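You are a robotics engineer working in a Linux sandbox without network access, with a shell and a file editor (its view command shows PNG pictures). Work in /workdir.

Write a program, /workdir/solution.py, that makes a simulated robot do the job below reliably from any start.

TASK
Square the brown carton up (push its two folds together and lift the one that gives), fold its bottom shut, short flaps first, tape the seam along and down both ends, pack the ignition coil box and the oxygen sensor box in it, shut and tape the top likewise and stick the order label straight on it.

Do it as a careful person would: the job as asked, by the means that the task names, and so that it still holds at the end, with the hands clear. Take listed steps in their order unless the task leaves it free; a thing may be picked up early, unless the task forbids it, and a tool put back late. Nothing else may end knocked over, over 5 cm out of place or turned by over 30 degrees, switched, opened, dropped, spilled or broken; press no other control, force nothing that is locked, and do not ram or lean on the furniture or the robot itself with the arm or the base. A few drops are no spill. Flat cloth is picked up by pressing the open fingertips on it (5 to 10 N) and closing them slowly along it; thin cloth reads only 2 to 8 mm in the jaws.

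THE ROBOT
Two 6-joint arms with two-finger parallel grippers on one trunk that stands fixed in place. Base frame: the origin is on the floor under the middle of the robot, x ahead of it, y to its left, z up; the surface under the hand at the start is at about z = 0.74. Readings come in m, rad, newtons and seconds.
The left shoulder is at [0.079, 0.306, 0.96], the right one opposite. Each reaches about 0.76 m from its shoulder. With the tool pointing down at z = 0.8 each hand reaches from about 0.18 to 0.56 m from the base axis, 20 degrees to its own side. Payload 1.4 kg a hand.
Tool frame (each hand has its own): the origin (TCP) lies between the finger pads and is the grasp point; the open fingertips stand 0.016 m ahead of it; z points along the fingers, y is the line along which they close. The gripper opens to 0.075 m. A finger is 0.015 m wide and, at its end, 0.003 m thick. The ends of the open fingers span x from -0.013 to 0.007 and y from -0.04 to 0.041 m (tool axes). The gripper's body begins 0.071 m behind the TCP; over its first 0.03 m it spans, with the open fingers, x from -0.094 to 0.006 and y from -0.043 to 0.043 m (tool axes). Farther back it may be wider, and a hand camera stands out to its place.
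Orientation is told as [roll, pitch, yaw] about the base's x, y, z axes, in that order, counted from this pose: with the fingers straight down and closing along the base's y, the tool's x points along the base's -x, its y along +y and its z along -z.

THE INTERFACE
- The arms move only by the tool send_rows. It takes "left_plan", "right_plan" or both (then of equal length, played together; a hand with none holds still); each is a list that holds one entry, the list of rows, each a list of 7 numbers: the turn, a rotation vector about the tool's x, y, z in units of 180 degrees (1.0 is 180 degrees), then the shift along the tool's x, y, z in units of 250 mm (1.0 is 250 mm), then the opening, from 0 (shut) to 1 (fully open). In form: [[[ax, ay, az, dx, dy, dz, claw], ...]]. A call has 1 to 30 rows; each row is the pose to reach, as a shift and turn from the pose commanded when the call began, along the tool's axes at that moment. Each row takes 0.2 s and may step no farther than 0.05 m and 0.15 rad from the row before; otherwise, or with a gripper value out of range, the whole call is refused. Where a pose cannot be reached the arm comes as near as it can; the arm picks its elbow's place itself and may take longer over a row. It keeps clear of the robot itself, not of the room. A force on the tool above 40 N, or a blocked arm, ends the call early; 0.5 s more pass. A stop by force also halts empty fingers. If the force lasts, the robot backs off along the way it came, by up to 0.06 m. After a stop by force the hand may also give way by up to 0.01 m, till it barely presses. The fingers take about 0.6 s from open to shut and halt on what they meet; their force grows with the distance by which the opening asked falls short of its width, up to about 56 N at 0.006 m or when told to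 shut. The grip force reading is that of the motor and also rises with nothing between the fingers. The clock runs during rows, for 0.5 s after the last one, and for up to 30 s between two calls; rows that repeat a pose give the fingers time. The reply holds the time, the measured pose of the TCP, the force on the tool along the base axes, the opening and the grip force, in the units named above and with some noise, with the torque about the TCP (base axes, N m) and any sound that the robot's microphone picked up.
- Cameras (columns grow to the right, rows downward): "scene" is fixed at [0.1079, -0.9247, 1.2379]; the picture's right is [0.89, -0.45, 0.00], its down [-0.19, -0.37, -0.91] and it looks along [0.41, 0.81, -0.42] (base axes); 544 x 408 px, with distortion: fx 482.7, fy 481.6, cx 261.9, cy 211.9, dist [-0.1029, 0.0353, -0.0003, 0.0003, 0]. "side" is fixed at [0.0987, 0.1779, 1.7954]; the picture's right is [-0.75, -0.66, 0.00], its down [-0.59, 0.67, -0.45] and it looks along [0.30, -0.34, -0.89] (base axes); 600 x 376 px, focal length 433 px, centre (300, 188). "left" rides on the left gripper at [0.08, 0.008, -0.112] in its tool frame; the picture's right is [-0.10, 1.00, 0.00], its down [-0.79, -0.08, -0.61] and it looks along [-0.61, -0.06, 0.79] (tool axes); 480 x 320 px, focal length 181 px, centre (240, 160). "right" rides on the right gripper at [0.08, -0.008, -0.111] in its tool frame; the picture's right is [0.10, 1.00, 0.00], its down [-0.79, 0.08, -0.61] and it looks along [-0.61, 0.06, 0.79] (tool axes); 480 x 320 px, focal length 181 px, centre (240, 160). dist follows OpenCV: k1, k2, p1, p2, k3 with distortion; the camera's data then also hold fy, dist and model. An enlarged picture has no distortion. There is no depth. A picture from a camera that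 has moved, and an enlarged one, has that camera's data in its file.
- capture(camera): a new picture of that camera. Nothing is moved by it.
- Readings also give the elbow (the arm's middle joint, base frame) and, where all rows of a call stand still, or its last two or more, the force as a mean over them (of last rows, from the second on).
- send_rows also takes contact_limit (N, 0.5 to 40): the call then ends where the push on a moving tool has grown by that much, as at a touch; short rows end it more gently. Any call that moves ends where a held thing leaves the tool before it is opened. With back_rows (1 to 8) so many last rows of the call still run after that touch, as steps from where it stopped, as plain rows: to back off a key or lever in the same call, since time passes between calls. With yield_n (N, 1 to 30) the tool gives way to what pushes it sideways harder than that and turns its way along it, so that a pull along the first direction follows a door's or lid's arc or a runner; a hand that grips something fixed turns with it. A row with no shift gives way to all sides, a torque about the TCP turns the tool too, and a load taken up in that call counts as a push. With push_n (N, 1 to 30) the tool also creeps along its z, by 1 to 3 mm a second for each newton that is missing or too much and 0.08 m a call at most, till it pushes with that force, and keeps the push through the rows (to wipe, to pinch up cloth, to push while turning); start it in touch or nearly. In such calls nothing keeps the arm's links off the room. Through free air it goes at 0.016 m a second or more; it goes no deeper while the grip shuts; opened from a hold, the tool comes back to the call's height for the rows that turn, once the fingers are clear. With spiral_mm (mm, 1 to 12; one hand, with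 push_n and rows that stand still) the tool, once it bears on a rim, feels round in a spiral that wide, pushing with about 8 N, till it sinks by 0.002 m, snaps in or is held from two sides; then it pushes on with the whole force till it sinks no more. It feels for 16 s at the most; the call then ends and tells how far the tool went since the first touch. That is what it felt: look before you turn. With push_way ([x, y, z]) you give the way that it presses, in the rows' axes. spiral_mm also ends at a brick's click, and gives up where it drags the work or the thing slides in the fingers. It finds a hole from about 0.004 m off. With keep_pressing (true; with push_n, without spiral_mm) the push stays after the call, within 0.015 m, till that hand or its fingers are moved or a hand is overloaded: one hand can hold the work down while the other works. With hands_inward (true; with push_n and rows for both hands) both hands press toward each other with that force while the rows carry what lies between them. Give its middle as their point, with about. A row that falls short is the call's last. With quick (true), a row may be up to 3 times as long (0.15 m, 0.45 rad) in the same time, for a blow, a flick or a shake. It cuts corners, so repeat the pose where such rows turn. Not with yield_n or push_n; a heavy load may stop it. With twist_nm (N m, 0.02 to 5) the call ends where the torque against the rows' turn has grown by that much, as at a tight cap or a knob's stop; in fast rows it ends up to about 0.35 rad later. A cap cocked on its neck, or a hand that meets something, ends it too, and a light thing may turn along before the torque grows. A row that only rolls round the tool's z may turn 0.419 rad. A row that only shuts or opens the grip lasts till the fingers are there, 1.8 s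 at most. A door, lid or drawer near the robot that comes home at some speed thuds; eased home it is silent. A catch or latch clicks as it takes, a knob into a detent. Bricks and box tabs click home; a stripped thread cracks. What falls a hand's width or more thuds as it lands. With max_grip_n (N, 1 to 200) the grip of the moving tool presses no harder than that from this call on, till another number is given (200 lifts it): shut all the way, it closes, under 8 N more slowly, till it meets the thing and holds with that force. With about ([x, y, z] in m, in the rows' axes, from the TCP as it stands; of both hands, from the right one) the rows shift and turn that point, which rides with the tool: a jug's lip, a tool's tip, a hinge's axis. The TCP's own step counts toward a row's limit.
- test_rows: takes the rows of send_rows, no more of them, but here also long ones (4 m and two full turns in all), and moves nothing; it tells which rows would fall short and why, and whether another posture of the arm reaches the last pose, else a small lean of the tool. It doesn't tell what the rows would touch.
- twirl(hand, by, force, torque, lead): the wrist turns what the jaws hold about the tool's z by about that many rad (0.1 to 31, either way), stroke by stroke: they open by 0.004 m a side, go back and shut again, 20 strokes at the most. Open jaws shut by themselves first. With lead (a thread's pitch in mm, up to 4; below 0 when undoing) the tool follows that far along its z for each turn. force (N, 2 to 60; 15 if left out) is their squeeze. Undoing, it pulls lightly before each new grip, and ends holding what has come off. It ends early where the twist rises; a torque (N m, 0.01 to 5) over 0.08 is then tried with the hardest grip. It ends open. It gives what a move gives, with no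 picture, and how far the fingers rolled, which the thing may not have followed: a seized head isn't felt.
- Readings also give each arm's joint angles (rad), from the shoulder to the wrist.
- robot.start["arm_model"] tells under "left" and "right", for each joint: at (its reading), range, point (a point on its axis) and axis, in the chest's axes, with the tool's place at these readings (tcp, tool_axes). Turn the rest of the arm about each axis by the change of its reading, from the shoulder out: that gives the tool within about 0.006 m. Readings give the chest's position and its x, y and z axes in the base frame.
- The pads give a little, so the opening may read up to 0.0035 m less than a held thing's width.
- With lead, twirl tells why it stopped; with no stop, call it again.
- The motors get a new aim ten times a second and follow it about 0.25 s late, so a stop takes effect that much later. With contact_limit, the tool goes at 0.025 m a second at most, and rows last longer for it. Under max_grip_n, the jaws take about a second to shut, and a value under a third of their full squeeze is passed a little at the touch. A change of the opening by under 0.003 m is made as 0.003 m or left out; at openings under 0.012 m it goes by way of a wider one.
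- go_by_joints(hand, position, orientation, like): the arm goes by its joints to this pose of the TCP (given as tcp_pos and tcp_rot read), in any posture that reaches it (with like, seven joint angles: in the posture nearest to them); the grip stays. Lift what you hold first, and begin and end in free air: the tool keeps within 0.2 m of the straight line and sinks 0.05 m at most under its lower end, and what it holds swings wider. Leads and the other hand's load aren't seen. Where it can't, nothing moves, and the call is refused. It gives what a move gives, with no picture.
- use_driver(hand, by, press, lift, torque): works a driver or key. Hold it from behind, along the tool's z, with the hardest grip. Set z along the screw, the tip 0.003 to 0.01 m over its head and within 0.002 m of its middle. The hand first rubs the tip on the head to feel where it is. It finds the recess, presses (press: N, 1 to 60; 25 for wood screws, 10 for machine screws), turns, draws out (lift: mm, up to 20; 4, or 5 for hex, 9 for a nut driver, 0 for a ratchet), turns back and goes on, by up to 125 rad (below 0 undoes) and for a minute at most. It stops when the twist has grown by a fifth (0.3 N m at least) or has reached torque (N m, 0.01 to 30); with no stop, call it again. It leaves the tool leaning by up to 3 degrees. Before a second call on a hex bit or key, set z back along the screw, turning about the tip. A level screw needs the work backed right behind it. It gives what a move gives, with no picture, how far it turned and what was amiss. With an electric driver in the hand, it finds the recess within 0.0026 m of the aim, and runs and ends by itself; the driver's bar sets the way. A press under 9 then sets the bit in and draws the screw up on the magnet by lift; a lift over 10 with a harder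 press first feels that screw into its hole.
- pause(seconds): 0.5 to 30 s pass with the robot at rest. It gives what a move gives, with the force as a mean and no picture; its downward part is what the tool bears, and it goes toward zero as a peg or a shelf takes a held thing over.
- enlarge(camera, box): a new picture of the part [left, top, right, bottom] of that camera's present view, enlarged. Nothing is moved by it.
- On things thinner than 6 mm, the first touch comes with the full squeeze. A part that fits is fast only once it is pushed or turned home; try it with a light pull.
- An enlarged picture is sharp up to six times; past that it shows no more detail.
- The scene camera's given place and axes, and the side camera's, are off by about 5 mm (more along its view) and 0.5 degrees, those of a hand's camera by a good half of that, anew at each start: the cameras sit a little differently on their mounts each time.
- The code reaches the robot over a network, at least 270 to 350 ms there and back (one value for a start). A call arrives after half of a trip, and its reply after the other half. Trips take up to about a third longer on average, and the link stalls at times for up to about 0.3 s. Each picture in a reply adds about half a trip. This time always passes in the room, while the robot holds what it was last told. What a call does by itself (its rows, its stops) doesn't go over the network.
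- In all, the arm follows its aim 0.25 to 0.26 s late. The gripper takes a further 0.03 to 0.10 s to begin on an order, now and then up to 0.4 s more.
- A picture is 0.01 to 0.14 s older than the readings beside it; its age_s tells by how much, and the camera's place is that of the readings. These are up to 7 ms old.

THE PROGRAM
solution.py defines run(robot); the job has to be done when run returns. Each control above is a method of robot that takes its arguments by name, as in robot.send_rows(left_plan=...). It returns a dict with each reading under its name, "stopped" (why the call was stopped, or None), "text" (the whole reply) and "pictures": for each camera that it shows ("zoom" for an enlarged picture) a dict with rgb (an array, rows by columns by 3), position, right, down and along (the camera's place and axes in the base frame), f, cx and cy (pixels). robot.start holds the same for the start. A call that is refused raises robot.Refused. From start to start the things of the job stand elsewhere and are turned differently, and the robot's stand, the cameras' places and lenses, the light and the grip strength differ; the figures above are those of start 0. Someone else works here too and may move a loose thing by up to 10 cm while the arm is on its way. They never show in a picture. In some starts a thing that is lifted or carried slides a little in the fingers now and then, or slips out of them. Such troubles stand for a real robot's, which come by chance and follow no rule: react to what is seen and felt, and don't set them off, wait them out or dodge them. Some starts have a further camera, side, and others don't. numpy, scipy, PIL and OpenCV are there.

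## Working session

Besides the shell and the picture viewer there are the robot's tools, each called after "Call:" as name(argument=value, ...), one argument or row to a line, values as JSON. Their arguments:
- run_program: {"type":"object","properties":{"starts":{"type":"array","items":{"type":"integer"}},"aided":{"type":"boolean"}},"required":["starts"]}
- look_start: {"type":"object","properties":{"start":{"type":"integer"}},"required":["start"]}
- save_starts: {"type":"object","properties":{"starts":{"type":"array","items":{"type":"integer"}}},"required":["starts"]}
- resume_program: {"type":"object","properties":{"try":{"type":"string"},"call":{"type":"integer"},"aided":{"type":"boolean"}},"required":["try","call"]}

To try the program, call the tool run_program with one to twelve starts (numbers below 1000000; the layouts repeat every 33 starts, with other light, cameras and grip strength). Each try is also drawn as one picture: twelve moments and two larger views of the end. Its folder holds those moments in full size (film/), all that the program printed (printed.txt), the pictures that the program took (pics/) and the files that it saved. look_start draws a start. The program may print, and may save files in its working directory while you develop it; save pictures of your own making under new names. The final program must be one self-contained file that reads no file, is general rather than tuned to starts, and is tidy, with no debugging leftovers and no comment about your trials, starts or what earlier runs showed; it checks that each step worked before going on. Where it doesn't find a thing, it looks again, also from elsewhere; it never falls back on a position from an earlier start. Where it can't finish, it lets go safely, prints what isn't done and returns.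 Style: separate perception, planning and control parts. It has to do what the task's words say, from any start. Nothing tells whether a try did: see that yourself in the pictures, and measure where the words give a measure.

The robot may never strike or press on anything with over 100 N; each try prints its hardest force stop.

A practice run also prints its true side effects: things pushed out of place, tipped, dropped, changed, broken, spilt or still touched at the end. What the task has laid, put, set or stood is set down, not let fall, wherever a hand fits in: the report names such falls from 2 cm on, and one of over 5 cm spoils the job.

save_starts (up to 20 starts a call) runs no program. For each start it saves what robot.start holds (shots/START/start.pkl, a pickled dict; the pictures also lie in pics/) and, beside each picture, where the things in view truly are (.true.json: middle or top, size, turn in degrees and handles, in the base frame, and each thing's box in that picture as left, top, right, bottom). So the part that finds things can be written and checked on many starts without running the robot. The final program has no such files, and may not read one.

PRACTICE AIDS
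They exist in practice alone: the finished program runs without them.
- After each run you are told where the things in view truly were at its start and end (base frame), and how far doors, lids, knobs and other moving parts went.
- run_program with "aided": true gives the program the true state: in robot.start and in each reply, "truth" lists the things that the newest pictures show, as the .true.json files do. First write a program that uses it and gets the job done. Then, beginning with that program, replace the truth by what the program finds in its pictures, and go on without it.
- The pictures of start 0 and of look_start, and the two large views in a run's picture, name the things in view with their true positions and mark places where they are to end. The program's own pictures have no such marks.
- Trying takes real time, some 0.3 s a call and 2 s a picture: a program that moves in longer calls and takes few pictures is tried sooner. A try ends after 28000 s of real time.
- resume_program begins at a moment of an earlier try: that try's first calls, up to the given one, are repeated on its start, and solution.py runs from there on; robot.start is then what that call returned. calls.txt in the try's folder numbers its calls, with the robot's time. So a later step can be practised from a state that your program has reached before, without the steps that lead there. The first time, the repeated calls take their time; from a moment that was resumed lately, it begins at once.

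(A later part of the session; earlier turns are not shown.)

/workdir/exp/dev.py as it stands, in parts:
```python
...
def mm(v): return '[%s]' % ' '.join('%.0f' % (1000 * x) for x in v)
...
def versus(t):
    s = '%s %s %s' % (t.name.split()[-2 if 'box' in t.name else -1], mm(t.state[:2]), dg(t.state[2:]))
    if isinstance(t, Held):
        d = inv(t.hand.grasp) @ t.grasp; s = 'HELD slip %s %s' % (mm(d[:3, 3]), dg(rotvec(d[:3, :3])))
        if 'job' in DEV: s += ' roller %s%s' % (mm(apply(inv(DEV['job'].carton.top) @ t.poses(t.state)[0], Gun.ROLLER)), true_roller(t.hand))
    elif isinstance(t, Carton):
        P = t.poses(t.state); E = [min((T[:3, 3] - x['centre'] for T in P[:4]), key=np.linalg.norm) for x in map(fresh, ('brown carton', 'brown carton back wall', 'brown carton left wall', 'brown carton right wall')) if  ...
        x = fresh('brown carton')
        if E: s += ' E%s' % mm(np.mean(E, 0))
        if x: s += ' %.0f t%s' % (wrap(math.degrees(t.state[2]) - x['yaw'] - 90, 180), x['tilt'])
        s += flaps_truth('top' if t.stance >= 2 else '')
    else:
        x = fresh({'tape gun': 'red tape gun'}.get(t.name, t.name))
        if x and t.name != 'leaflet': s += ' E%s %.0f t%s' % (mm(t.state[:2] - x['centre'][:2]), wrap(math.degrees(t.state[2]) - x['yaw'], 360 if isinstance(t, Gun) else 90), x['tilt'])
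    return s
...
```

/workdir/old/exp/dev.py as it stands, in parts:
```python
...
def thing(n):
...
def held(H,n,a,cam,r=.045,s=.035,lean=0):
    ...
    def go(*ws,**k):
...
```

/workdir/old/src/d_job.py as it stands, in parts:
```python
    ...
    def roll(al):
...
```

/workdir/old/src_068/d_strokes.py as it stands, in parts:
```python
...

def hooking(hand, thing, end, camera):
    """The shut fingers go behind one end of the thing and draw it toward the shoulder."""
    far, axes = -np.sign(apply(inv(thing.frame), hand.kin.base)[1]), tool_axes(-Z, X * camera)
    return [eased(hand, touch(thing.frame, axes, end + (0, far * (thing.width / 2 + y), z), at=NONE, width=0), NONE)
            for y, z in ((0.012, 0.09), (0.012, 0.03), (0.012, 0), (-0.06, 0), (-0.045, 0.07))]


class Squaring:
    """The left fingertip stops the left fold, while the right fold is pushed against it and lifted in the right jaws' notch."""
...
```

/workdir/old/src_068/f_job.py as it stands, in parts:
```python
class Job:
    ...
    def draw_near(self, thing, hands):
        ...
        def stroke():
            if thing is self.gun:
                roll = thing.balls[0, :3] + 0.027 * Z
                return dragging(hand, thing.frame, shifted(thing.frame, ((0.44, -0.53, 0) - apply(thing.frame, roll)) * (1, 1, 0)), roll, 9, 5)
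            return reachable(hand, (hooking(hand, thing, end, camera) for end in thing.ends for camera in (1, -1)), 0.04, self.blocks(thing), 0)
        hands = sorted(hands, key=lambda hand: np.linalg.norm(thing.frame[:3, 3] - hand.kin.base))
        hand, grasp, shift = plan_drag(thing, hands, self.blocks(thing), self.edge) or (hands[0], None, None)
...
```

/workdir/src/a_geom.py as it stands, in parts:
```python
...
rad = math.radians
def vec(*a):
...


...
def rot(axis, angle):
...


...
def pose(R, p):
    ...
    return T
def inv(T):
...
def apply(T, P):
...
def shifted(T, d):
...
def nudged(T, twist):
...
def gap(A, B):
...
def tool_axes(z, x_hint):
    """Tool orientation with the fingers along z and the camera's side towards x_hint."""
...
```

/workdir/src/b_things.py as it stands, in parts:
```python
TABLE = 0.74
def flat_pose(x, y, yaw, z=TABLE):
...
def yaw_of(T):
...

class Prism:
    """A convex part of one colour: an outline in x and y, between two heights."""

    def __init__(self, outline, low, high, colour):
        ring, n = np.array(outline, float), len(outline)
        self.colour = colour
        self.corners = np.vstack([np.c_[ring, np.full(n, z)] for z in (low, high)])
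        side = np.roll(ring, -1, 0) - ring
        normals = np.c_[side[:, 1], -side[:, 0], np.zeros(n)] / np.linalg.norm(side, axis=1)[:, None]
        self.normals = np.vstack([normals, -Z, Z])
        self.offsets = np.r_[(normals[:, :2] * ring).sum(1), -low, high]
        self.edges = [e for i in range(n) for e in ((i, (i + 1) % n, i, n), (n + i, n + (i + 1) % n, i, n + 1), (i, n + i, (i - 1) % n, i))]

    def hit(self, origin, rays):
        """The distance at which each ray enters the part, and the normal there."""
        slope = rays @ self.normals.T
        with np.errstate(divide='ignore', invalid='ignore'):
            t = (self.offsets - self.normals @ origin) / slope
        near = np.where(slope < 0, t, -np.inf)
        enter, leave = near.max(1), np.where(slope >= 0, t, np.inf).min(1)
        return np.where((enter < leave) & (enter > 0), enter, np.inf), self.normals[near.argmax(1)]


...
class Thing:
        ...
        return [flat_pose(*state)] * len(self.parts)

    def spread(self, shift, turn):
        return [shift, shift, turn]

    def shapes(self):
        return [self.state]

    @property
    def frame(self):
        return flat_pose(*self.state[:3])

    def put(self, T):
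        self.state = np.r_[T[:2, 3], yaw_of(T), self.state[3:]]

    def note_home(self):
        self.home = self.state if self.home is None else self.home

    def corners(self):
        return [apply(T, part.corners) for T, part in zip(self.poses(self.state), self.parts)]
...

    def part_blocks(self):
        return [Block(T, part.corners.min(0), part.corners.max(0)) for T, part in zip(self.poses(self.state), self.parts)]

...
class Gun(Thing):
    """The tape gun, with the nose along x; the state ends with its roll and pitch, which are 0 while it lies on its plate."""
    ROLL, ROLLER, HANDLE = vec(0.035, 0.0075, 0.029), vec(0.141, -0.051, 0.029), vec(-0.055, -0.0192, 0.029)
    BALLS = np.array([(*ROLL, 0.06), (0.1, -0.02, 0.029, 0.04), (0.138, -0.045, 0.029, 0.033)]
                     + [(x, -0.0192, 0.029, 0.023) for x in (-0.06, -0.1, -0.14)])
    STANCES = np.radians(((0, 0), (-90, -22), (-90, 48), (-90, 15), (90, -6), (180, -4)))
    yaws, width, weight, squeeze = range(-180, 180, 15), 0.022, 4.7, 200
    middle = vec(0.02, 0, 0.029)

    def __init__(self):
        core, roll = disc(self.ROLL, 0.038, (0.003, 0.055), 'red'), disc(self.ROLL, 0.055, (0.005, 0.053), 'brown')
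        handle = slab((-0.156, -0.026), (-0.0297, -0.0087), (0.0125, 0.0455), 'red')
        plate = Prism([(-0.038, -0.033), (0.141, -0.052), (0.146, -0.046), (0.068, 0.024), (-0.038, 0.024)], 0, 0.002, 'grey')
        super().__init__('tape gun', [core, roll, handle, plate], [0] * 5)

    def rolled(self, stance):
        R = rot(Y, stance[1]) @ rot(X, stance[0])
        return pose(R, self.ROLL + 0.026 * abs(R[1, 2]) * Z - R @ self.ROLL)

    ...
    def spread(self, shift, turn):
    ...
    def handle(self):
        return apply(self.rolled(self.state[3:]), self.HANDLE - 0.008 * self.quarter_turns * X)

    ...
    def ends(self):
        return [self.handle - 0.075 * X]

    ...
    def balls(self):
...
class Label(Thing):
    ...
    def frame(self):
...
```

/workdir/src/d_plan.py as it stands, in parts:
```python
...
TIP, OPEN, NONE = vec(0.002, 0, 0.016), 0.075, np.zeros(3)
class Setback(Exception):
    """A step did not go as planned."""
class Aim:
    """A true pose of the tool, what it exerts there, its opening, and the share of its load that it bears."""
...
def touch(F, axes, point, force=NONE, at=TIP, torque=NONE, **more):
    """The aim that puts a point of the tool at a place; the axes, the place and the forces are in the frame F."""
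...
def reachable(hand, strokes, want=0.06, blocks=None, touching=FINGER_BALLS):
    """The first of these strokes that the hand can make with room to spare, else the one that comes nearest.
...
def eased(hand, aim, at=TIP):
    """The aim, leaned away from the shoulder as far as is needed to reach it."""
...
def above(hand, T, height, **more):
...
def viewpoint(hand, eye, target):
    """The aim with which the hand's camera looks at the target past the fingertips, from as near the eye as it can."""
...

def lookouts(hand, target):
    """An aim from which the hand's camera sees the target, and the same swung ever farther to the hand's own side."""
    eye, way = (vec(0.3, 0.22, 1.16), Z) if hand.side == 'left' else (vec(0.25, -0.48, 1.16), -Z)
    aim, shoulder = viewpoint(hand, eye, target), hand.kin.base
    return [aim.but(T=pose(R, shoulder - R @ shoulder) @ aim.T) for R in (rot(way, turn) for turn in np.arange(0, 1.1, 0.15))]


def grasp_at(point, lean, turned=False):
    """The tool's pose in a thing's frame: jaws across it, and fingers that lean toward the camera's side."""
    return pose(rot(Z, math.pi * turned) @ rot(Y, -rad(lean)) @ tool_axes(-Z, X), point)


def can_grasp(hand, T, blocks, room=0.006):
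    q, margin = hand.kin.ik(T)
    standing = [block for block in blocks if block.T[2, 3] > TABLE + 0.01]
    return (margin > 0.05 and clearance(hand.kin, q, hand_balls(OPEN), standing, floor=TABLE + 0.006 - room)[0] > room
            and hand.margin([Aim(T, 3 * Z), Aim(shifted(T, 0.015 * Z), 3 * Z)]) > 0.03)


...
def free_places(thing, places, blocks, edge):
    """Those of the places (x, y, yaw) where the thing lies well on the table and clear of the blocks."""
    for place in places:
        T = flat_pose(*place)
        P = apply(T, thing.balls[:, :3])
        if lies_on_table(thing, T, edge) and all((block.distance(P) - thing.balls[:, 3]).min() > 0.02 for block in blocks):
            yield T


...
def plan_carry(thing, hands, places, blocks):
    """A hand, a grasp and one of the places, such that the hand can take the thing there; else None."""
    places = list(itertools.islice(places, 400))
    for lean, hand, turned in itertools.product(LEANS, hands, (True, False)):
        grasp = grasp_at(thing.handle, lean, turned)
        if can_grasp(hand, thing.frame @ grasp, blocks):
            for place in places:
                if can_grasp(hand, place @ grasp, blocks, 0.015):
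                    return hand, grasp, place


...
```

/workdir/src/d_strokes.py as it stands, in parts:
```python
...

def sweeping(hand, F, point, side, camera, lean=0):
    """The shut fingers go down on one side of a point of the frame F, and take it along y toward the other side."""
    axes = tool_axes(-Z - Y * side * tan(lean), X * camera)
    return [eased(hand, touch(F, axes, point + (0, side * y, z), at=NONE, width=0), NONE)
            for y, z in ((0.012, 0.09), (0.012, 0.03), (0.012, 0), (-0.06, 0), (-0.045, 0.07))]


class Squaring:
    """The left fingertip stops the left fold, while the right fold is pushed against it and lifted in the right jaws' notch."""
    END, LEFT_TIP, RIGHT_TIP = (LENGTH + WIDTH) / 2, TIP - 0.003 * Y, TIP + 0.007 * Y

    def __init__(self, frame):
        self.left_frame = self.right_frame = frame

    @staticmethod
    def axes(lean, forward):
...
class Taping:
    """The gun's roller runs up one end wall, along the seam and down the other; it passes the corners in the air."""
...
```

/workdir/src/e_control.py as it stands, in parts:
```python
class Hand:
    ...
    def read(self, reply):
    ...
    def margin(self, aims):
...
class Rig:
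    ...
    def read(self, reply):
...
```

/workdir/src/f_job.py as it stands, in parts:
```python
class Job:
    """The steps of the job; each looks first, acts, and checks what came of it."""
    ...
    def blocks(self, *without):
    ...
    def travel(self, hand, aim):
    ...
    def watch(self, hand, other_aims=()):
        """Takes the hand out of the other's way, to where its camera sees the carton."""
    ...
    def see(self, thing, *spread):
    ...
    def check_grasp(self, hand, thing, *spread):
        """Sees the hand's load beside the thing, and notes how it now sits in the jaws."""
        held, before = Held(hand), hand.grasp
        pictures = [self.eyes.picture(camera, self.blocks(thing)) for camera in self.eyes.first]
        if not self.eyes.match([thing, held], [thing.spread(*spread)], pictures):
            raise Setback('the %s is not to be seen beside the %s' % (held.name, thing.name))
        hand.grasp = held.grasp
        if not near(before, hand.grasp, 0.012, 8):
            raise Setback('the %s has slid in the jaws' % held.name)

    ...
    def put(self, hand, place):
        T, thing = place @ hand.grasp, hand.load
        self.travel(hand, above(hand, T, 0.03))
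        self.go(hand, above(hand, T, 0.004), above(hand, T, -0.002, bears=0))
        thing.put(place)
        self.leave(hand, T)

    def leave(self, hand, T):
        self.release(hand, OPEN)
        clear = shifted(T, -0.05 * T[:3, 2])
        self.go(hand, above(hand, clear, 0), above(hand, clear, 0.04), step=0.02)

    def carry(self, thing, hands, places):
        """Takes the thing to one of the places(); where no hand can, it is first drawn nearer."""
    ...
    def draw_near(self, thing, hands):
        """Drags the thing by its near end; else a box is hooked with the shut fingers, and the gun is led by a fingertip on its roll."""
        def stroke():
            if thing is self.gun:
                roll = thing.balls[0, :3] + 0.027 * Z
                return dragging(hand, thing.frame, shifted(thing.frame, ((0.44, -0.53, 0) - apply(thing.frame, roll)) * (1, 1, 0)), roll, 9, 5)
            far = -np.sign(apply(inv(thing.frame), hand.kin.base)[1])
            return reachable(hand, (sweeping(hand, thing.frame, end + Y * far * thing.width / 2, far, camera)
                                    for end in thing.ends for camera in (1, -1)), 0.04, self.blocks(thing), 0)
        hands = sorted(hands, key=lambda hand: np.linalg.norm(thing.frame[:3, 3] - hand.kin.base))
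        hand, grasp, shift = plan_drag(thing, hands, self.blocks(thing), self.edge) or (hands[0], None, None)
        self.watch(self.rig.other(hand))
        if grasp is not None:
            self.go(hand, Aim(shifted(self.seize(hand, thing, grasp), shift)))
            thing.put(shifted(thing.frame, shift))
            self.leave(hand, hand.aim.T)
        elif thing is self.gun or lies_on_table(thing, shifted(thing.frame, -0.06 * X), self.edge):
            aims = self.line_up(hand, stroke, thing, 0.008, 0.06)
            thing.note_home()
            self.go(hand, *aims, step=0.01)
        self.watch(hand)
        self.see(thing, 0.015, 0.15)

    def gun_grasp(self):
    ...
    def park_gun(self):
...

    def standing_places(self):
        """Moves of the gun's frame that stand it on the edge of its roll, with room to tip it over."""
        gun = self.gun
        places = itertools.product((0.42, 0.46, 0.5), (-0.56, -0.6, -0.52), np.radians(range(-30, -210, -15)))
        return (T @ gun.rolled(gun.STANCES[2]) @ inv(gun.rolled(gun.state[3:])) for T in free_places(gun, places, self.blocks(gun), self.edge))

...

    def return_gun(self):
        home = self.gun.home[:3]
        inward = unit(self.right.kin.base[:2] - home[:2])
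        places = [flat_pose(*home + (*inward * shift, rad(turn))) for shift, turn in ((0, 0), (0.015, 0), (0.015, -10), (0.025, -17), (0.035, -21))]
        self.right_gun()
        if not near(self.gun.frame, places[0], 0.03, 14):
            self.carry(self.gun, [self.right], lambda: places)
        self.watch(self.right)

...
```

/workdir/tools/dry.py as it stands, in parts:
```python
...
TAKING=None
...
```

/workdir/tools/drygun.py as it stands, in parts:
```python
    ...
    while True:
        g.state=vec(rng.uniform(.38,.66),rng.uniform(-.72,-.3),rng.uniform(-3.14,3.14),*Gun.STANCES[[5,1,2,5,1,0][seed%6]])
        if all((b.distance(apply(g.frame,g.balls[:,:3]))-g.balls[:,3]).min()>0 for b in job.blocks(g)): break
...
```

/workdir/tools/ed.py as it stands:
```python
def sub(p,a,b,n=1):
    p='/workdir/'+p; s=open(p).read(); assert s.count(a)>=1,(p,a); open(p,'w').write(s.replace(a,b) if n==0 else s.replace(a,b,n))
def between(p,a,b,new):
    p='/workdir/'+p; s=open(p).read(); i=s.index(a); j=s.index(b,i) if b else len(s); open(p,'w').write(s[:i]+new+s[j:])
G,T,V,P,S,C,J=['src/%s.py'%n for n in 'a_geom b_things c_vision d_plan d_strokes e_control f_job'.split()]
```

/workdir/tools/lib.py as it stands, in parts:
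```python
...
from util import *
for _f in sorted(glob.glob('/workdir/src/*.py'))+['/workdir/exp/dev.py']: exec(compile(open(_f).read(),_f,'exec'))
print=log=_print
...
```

View /workdir/view/a.png

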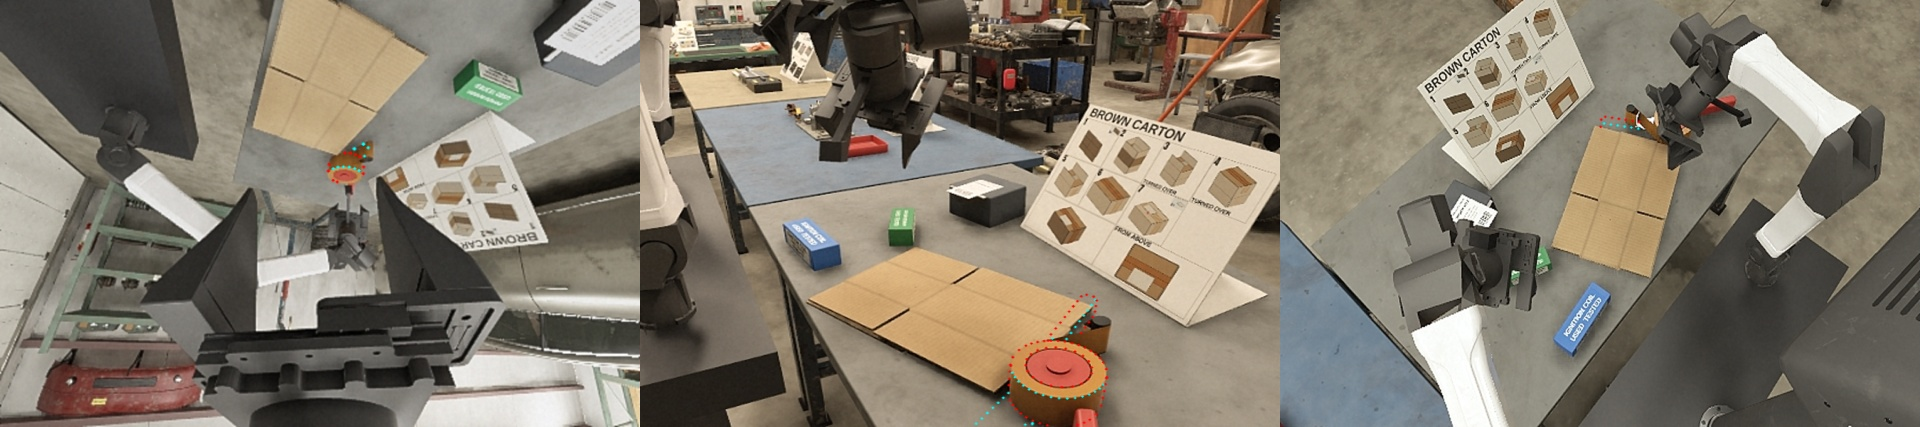

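```bash
cd /workdir && cat > /tmp/e2.py <<'EOF'
exec(open('/workdir/tools/ed.py').read())
sub(T,"STANCES = np.radians(((0, 0), (-90, -22), (-90, 48), (-90, 15), (90, -6), (180, -4)))\n    yaws, width, weight, squeeze = range(-180, 180, 15), 0.022, 4.7, 200\n    middle = vec(0.02, 0, 0.029)",
 "STANCES = FLAT, ON_TAIL, ON_NOSE, UPSIDE_DOWN = np.radians(((0, 0), (-90, -22), (-90, 48), (-180, -4)))\n    yaws, weight, squeeze, middle = range(-180, 180, 15), 4.7, 200, vec(0.02, 0, 0.029)")
sub(T,"self.ROLL + 0.026 * abs(R[1, 2]) * Z - R @ self.ROLL)","vec(*self.ROLL[:2], np.abs(R[1]) @ (0, 0.029, 0.055)) - R @ self.ROLL)")
between(T,"    def put(self, T):\n        body =","    def spread(self, shift, turn):\n        return [shift, shift, turn, 0,",'''    def put(self, T):
        """Moves the frame to T, where the gun settles in the nearest stance."""
        body = T @ self.rolled(self.state[3:])
        place = flat_pose(*(apply(body, self.ROLL) - rot(Z, yaw_of(body)) @ self.ROLL)[:2], yaw_of(body))
        self.state = np.r_[place[:2, 3], yaw_of(place), min(self.STANCES, key=lambda stance: gap(place @ self.rolled(stance), body)[1])]

''')
sub(T,'''    @property
    def quarter_turns(self):''','''    def grasp(self, point, lean, turned):
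        """None where a finger's back or the camera would meet the roll."""
        if (lean < 0 if turned else lean > -30):
            return nudged(grasp_at(point, lean, turned), np.r_[0, 0, 0, Y * self.state[4]])

    @property
    def width(self):
        return 0.034 if self.quarter_turns == 1 else 0.022

    @property
    def quarter_turns(self):''')
sub(T,"self.HANDLE - 0.008 * self.quarter_turns * X)","self.HANDLE - 0.016 * X * bool(self.quarter_turns))")
sub(T,"        return [self.handle - 0.075 * X]","        return [] if self.quarter_turns == 1 else [self.handle - 0.075 * X]")
sub(T,'''    def part_blocks(self):''','''    def grasp(self, point, lean, turned):
        return grasp_at(point, lean, turned)

    def part_blocks(self):''')
sub(T,'''    @property
    def grasp(self):
        return inv(''','''    @property
    def seat(self):
        return inv(''')
sub(J,"hand.grasp = held.grasp","hand.grasp = held.seat")
sub('exp/dev.py','@ t.grasp;','@ t.seat;')
g=open('/workdir/'+P).read(); a=g.index('def grasp_at('); b=g.index('def can_grasp(')
sub(T,'class Prism:',g[a:b]+'class Prism:'); sub(P,g[a:b],'')
sub(P,'''def can_grasp(hand, T, blocks, room=0.006):
    q, margin''','''def backed_off(T):
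    return shifted(T, -0.045 * T[:3, 2])


def can_grasp(hand, T, blocks, room=0.006):
    q, margin''')
sub(P,"            and hand.margin([Aim(T, 3 * Z), Aim(shifted(T, 0.015 * Z), 3 * Z)]) > 0.03)","            and hand.margin([Aim(T, 3 * Z), Aim(shifted(T, 0.015 * Z), 3 * Z)]) > 0.03 and hand.margin([above(hand, backed_off(T), 0.04)]) > 0)")
sub(P,'''lies well on the table and clear of the blocks."""
    for place in places:
        T = flat_pose(*place)
        P = apply(T, thing.balls[:, :3])
''','''lies well on the table, and is lowered clear of the blocks."""
    for place in places:
        T = flat_pose(*place)
        P = apply(T, [thing.balls[:, :3], thing.balls[:, :3] + 0.05 * Z])
''')
sub(P,'''        grasp = grasp_at(thing.handle, lean, turned)
        if can_grasp(hand, thing.frame @ grasp, blocks):''','''        grasp = thing.grasp(thing.handle, lean, turned)
        if grasp is not None and can_grasp(hand, thing.frame @ grasp, blocks):''')
between(S,'def sweeping(','class Squaring:','''def hooking(hand, thing, end, camera):
    """The shut fingers go behind one end of the thing and draw it toward the shoulder."""
    far, axes = -np.sign(apply(inv(thing.frame), hand.kin.base)[1]), tool_axes(-Z, X * camera)
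    return [eased(hand, touch(thing.frame, axes, end + (0, far * (thing.width / 2 + y), z), at=NONE, width=0), NONE)
            for y, z in ((0.012, 0.09), (0.012, 0.03), (0.012, 0), (-0.06, 0), (-0.045, 0.07))]


''')
between(J,"            far = -np.sign(","        hands = sorted(","            return reachable(hand, (hooking(hand, thing, end, camera) for end in thing.ends for camera in (1, -1)), 0.04, self.blocks(thing), 0)\n")
sub(J,'''        clear = shifted(T, -0.05 * T[:3, 2])
        self.go(hand, above(hand, clear, 0), above(hand, clear, 0.04), step=0.02)''','''        self.go(hand, above(hand, backed_off(T), 0), above(hand, backed_off(T), 0.04), step=0.02)''')
sub(J,"above(hand, T, -0.002, bears=0))","above(hand, T, -0.002, bears=0), within=0.025)")
sub(J,'''                roll = thing.balls[0, :3] + 0.027 * Z
''','''                roll = vec(*Gun.ROLL[:2], thing.corners()[1][:, 2].max() + 0.003 - TABLE)
''')
sub(J,'''            self.go(hand, *aims, step=0.01)
        self.watch(hand)
        self.see(thing, 0.015, 0.15)''','''            self.go(hand, *aims, step=0.01)
            thing.put(shifted(thing.frame, (aims[-1].T[:3, 3] - aims[1].T[:3, 3]) * (1 if thing is self.gun else 0.5)))
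        self.travel(hand, overlook(hand, thing))
        self.see(thing, 0.015, 0.15)''')
sub(P,'''def lookouts(hand, target):''','''def overlook(hand, thing):
    place = thing.frame[:3, 3]
    return viewpoint(hand, place + (hand.kin.base - place) * (0.4, 0.4, 0) + 0.42 * Z, place)


def lookouts(hand, target):''')
between(J,'    def standing_places(self):','    def return_gun(self):','''    def righting_places(self):
        """Moves of the gun's frame that roll it from upside down onto its edge, or from there so far that it settles on its plate."""
        gun = self.gun
        turn = gun.rolled((gun.FLAT, (rad(-30), 0), gun.ON_NOSE)[gun.quarter_turns]) @ inv(gun.rolled(gun.state[3:]))
        places = itertools.product((0.46, 0.42, 0.5), (-0.56, -0.6, -0.52), np.radians(range(-180, 180, 15)))
        return (T @ turn for T in free_places(gun, places, self.blocks(gun), self.edge))

    def right_gun(self):
        """Brings a gun that has fallen over back onto its plate."""
        gun = self.gun
        for _ in range(3):
            if not gun.quarter_turns:
                return
            if not plan_carry(gun, [self.right], self.righting_places(), self.blocks(gun)):
                self.park_gun()
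            self.carry(gun, [self.right], self.righting_places)
        raise Setback('the tape gun does not lie on its plate')

''')
EOF
python3 /tmp/e2.py; cat > tools/dry_extra.py <<'EOF'
Job.see=lambda self,*a,**k:(see(self),[])[1]
tape_contrast=lambda *a:np.ones(3)
area_inside=lambda *a:1
Taping.feel=_feel
_dn=Job.draw_near
def dn(self,thing,hands):
    global TAKING; TAKING=thing; before=thing.state.copy(); last=[]; w=self.line_up
    self.line_up=lambda h,*a:(last.append((h,w(h,*a))),last[-1][1])[1]
    try: _dn(self,thing,hands)
    finally: del self.line_up; TAKING=None
    m=self.rig.robot; m.hops=getattr(m,'hops','')+(' HOOK-' if last else ' NONE-' if np.allclose(before,thing.state) else ' DRAG-')+thing.name[:4]
    if last and thing is not self.gun:
        after=thing.state; thing.state=before; hand,aims=last[-1]; p,q=apply(inv(thing.frame),[aims[2].T[:3,3],aims[3].T[:3,3]]); piv=-p[0]*.45
        if abs(p[1]-q[1])<.03 or abs(p[0])<.02: thing.put(thing.frame@pose(np.eye(3),(q-p)*(1,1,0)*.87))
        else: thing.put(thing.frame@pose(rot(Z,math.atan(-np.sign(p[1])*.062/(p[0]-piv))),X*piv)@pose(np.eye(3),-X*piv))
Job.draw_near=dn
Job.check_grasp=lambda *a:None
_put=Job.put
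def put(self,hand,place):
    m=self.rig.robot; t=hand.load; _put(self,hand,place)
    if os.environ.get('PUTS'): m.hops=getattr(m,'hops','')+' put%s%s'%(mm(t.state[:2]),np.degrees(t.state[2:]).round())
Job.put=put
EOF
sed -i 's/\[5,1,2,5,1,0\]/[3,1,2,3,1,1]/' tools/drygun.py; export OMP_NUM_THREADS=1 OPENBLAS_NUM_THREADS=1 PUTS=1; (timeout 500 python3 tools/drygun.py 0 15 & timeout 500 python3 tools/drygun.py 15 30; wait) | sed 's/  */ /g; s/\. / /g'
```

```text
0 [558 -607] [-165.2 -180.0 -4.0] FAIL no hand can carry the tape gun [('right_gun', 259), ('park_gun', 243), ('carry', 204)] HOOK-tape HOOK-tape HOOK-tape HOOK-tape 15 1s
15 [574 -377] [-56.0 -180.0 -4.0] HOOK-tape put[411 -612][ 25 -180 -4.] put[460 -560][-75 -90 48.] put[460 -560][-105 0 0.] 31 4s
1 [523 -321] [-128.0 -90.0 -22.0] HOOK-tape put[451 -612][ 25 -90 -22.] put[460 -560][-135 0 0.] 24 mr=-0.014 3s
16 [539 -539] [-146.1 -90.0 -22.0] HOOK-tape put[471 -612][ 25 -90 -22.] put[460 -560][-135 0 0.] 23 3s
2 [453 -595] [113.1 -90.0 48.0] put[460 -560][-180 0 0.] put[451 -612][25 0 0.] 18 mr=-0.018 3s
3 [404 -621] [108.4 -180.0 -4.0] FAIL no hand can carry the tape gun [('right_gun', 259), ('park_gun', 243), ('carry', 204)] HOOK-tape HOOK-tape HOOK-tape HOOK-tape 15 1s
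17 [617 -652] [20.8 -90.0 -22.0] HOOK-tape put[411 -612][ 25 -90 -22.] put[460 -560][-135 0 0.] 23 3s
4 [644 -505] [171.4 -90.0 -22.0] FAIL no hand can carry the tape gun [('right_gun', 259), ('park_gun', 243), ('carry', 204)] HOOK-tape HOOK-tape HOOK-tape HOOK-tape 16 4s
5 [460 -697] [-42.0 -90.0 -22.0] put[460 -560][-135 0 0.] 10 1s
18 [492 -419] [-78.9 -180.0 -4.0] HOOK-tape put[431 -612][ 25 -180 -4.] put[460 -560][-75 -90 48.] put[460 -560][-105 0 0.] 30 3s
6 [531 -576] [-47.1 -180.0 -4.0] put[460 -560][-75 -90 48.] put[460 -560][-105 0 0.] 19 2s
19 [397 -590] [78.5 -90.0 -22.0] put[460 -560][-180 0 0.] put[451 -612][25 0 0.] 18 mr=-0.018 2s
20 [458 -526] [-136.1 -90.0 48.0] put[460 -560][-135 0 0.] 11 1s
21 [405 -455] [173.0 -180.0 -4.0] FAIL no hand can carry the tape gun [('right_gun', 259), ('park_gun', 243), ('carry', 204)] HOOK-tape HOOK-tape HOOK-tape HOOK-tape 15 1s
7 [555 -343] [99.2 -90.0 -22.0] FAIL no hand can carry the tape gun [('right_gun', 259), ('park_gun', 243), ('carry', 204)] HOOK-tape HOOK-tape HOOK-tape HOOK-tape 15 4s
8 [503 -563] [-141.4 -90.0 48.0] put[460 -560][-135 0 0.] 10 1s
22 [483 -636] [-148.0 -90.0 -22.0] HOOK-tape HOOK-tape put[471 -612][ 25 -90 -22.] put[460 -560][-135 0 0.] 27 4s
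9 [624 -600] [37.1 -180.0 -4.0] HOOK-tape put[431 -612][ 25 -180 -4.] put[460 -560][-75 -90 48.] put[460 -560][-105 0 0.] 30 4s
23 [574 -451] [-133.6 -90.0 -22.0] HOOK-tape put[451 -612][ 25 -90 -22.] put[460 -560][-135 0 0.] 24 3s
24 [472 -550] [26.9 -180.0 -4.0] put[460 -560][-75 -90 48.] put[460 -560][-105 0 0.] 18 2s
10 [648 -633] [118.2 -90.0 -22.0] FAIL no hand can carry the tape gun [('right_gun', 259), ('park_gun', 243), ('carry', 204)] HOOK-tape HOOK-tape HOOK-tape HOOK-tape 15 4s
25 [425 -720] [-102.0 -90.0 -22.0] put[460 -560][-135 0 0.] 10 1s
11 [416 -510] [36.5 -90.0 -22.0] put[460 -560][-135 0 0.] 10 1s
26 [518 -622] [-155.6 -90.0 48.0] put[460 -560][-135 0 0.] 10 1s
27 [575 -588] [-136.3 -180.0 -4.0] FAIL no hand can carry the tape gun [('right_gun', 259), ('park_gun', 243), ('carry', 204)] HOOK-tape HOOK-tape HOOK-tape HOOK-tape 16 1s
12 [450 -322] [-111.8 -180.0 -4.0] HOOK-tape put[451 -612][ 25 -180 -4.] put[460 -560][-75 -90 48.] put[460 -560][-105 0 0.] 30 3s
28 [619 -348] [95.6 -90.0 -22.0] FAIL no hand can carry the tape gun [('right_gun', 259), ('park_gun', 243), ('carry', 204)] HOOK-tape HOOK-tape HOOK-tape HOOK-tape 15 4s
29 [394 -507] [6.9 -90.0 -22.0] put[460 -560][-135 0 0.] 10 1s
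13 [453 -688] [160.6 -90.0 -22.0] FAIL no hand can carry the tape gun [('right_gun', 259), ('park_gun', 243), ('carry', 204)] HOOK-tape HOOK-tape HOOK-tape HOOK-tape 15 4s
14 [613 -568] [72.9 -90.0 48.0] HOOK-tape put[401 -620][ 45 -90 48.] put[460 -560][-135 0 0.] 24 3s
```

```bash
cd /workdir && cat > /tmp/e3.py <<'EOF'
exec(open('/workdir/tools/ed.py').read())
between(J,'    def righting_places(self):','    def return_gun(self):','''    def right_gun(self):
        """Rolls a fallen gun from upside down onto its edge, and from there so far that it settles on its plate."""
        def places(yaws=(60, -120)):
            spots = itertools.product((0.46, 0.42, 0.5), (-0.56, -0.6, -0.52), np.radians(yaws))
            return free_places(gun, spots, self.blocks(gun), self.edge)

        def rolled_places():
            turn = gun.rolled((gun.FLAT, (rad(-30), 0), gun.ON_NOSE)[gun.quarter_turns]) @ inv(gun.rolled(gun.state[3:]))
            return (place @ turn for place in places(range(0, -360, -15)))
        gun, hands = self.gun, [self.right]
        for _ in range(5):
            if not gun.quarter_turns:
                return
            self.carry(gun, hands, rolled_places if plan_carry(gun, hands, rolled_places(), self.blocks(gun)) else places)
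        raise Setback('the tape gun does not lie on its plate')

''')
EOF
python3 /tmp/e3.py; sed -i 's/\[3,1,2,3,1,1\]/[3,1,2,0,1,0]/' tools/drygun.py;  export OMP_NUM_THREADS=1 OPENBLAS_NUM_THREADS=1 PUTS=1; (timeout 550 python3 tools/drygun.py 0 60 & timeout 550 python3 tools/drygun.py 60 120; wait) | sed 's/  */ /g; s/\. / /g' > /tmp/dg.txt; grep -c . /tmp/dg.txt; grep "FAIL\|=" /tmp/dg.txt | cut -c1-230 | head -40; head -8 /tmp/dg.txt
```

```text
120
0 [558 -607] [-165.2 -180.0 -4.0] FAIL no hand can carry the tape gun [('right_gun', 258), ('carry', 204)] HOOK-tape HOOK-tape HOOK-tape HOOK-tape 15 0s
60 [471 -709] [-160.2 -180.0 -4.0] FAIL no hand can carry the tape gun [('right_gun', 258), ('carry', 204)] HOOK-tape HOOK-tape HOOK-tape HOOK-tape 16 0s
1 [523 -321] [-128.0 -90.0 -22.0] HOOK-tape put[460 -560][ 60 -90 -22.] put[460 -560][-30 0 0.] put[451 -612][25 0 0.] 31 mr=-0.016 4s
4 [644 -505] [171.4 -90.0 -22.0] FAIL no hand can carry the tape gun [('right_gun', 258), ('carry', 204)] HOOK-tape HOOK-tape HOOK-tape HOOK-tape 16 4s
64 [644 -500] [-156.3 -90.0 -22.0] FAIL no hand can carry the tape gun [('right_gun', 258), ('carry', 204)] HOOK-tape HOOK-tape HOOK-tape HOOK-tape 15 4s
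66 [555 -522] [125.6 -180.0 -4.0] FAIL no hand can carry the tape gun [('right_gun', 258), ('carry', 204)] HOOK-tape HOOK-tape HOOK-tape HOOK-tape 15 0s
7 [555 -343] [99.2 -90.0 -22.0] FAIL no hand can carry the tape gun [('right_gun', 258), ('carry', 204)] HOOK-tape HOOK-tape HOOK-tape HOOK-tape 15 3s
10 [648 -633] [118.2 -90.0 -22.0] FAIL no hand can carry the tape gun [('right_gun', 258), ('carry', 204)] HOOK-tape HOOK-tape HOOK-tape HOOK-tape 15 3s
13 [453 -688] [160.6 -90.0 -22.0] FAIL no hand can carry the tape gun [('right_gun', 258), ('carry', 204)] HOOK-tape HOOK-tape HOOK-tape HOOK-tape 15 4s
78 [497 -336] [6.5 -180.0 -4.0] put[460 -560][-15 -90 48.] put[460 -560][-0 0 0.] put[451 -612][25 0 0.] 27 mr=-0.054 4s
79 [637 -690] [152.2 -90.0 -22.0] FAIL no hand can carry the tape gun [('right_gun', 258), ('carry', 204)] HOOK-tape HOOK-tape HOOK-tape HOOK-tape 15 4s
82 [654 -548] [158.0 -90.0 -22.0] FAIL no hand can carry the tape gun [('right_gun', 258), ('carry', 204)] HOOK-tape HOOK-tape HOOK-tape HOOK-tape 15 4s
84 [585 -342] [89.7 -180.0 -4.0] FAIL no hand can carry the tape gun [('right_gun', 258), ('carry', 204)] HOOK-tape HOOK-tape HOOK-tape HOOK-tape 15 0s
23 [574 -451] [-133.6 0.0 0.0] put[431 -612][25 0 0.] 11 mr=-0.003 1s
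28 [619 -348] [95.6 -90.0 -22.0] FAIL no hand can carry the tape gun [('right_gun', 258), ('carry', 204)] HOOK-tape HOOK-tape HOOK-tape HOOK-tape 15 3s
30 [446 -540] [-146.7 -180.0 -4.0] FAIL no hand can carry the tape gun [('right_gun', 258), ('carry', 204)] HOOK-tape HOOK-tape HOOK-tape HOOK-tape 14 0s
96 [517 -497] [66.5 -180.0 -4.0] FAIL no hand can carry the tape gun [('right_gun', 258), ('carry', 204)] HOOK-tape HOOK-tape HOOK-tape HOOK-tape 15 0s
34 [562 -517] [103.8 -90.0 -22.0] FAIL no hand can carry the tape gun [('right_gun', 258), ('carry', 204)] HOOK-tape HOOK-tape HOOK-tape HOOK-tape 15 4s
36 [431 -553] [141.7 -180.0 -4.0] FAIL no hand can carry the tape gun [('right_gun', 258), ('carry', 204)] HOOK-tape HOOK-tape HOOK-tape HOOK-tape 15 0s
37 [577 -442] [-155.1 -90.0 -22.0] FAIL no hand can carry the tape gun [('right_gun', 258), ('carry', 204)] HOOK-tape HOOK-tape HOOK-tape HOOK-tape 16 4s
102 [425 -474] [116.5 -180.0 -4.0] FAIL no hand can carry the tape gun [('right_gun', 258), ('carry', 204)] HOOK-tape HOOK-tape HOOK-tape HOOK-tape 16 0s
40 [397 -430] [152.0 -90.0 -22.0] put[460 -560][-105 0 0.] 11 mr=-0.037 1s
42 [597 -536] [129.0 -180.0 -4.0] FAIL no hand can carry the tape gun [('right_gun', 258), ('carry', 204)] HOOK-tape HOOK-tape HOOK-tape HOOK-tape 15 0s
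43 [563 -702] [-172.7 -90.0 -22.0] FAIL no hand can carry the tape gun [('right_gun', 258), ('carry', 204)] HOOK-tape HOOK-tape HOOK-tape HOOK-tape 15 4s
105 [559 -304] [-145.1 0.0 0.0] put[451 -612][25 0 0.] 12 mr=0.011 1s
107 [562 -519] [1.0 0.0 0.0] put[471 -612][25 0 0.] 10 obstr=0.003 1s
108 [478 -619] [-152.6 -180.0 -4.0] FAIL no hand can carry the tape gun [('right_gun', 258), ('carry', 204)] HOOK-tape HOOK-tape HOOK-tape HOOK-tape 15 0s
54 [442 -502] [-151.2 -180.0 -4.0] FAIL no hand can carry the tape gun [('right_gun', 258), ('carry', 204)] HOOK-tape HOOK-tape HOOK-tape HOOK-tape 14 0s
59 [545 -373] [-137.8 0.0 0.0] put[491 -612][25 0 0.] 11 mr=-0.008 1s
0 [558 -607] [-165.2 -180.0 -4.0] FAIL no hand can carry the tape gun [('right_gun', 258), ('carry', 204)] HOOK-tape HOOK-tape HOOK-tape HOOK-tape 15 0s
60 [471 -709] [-160.2 -180.0 -4.0] FAIL no hand can carry the tape gun [('right_gun', 258), ('carry', 204)] HOOK-tape HOOK-tape HOOK-tape HOOK-tape 16 0s
61 [485 -396] [61.6 -90.0 -22.0] put[460 -560][-30 0 0.] put[451 -612][25 0 0.] 18 2s
1 [523 -321] [-128.0 -90.0 -22.0] HOOK-tape put[460 -560][ 60 -90 -22.] put[460 -560][-30 0 0.] put[451 -612][25 0 0.] 31 mr=-0.016 4s
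62 [551 -406] [101.0 -90.0 48.0] put[460 -560][-30 0 0.] put[451 -612][25 0 0.] 18 2s
2 [453 -595] [113.1 -90.0 48.0] put[460 -560][-105 0 0.] 10 1s
63 [537 -303] [-109.1 0.0 0.0] put[471 -612][25 0 0.] 10 1s
3 [404 -621] [108.4 0.0 0.0] put[401 -620][45 0 0.] 11 1s
```

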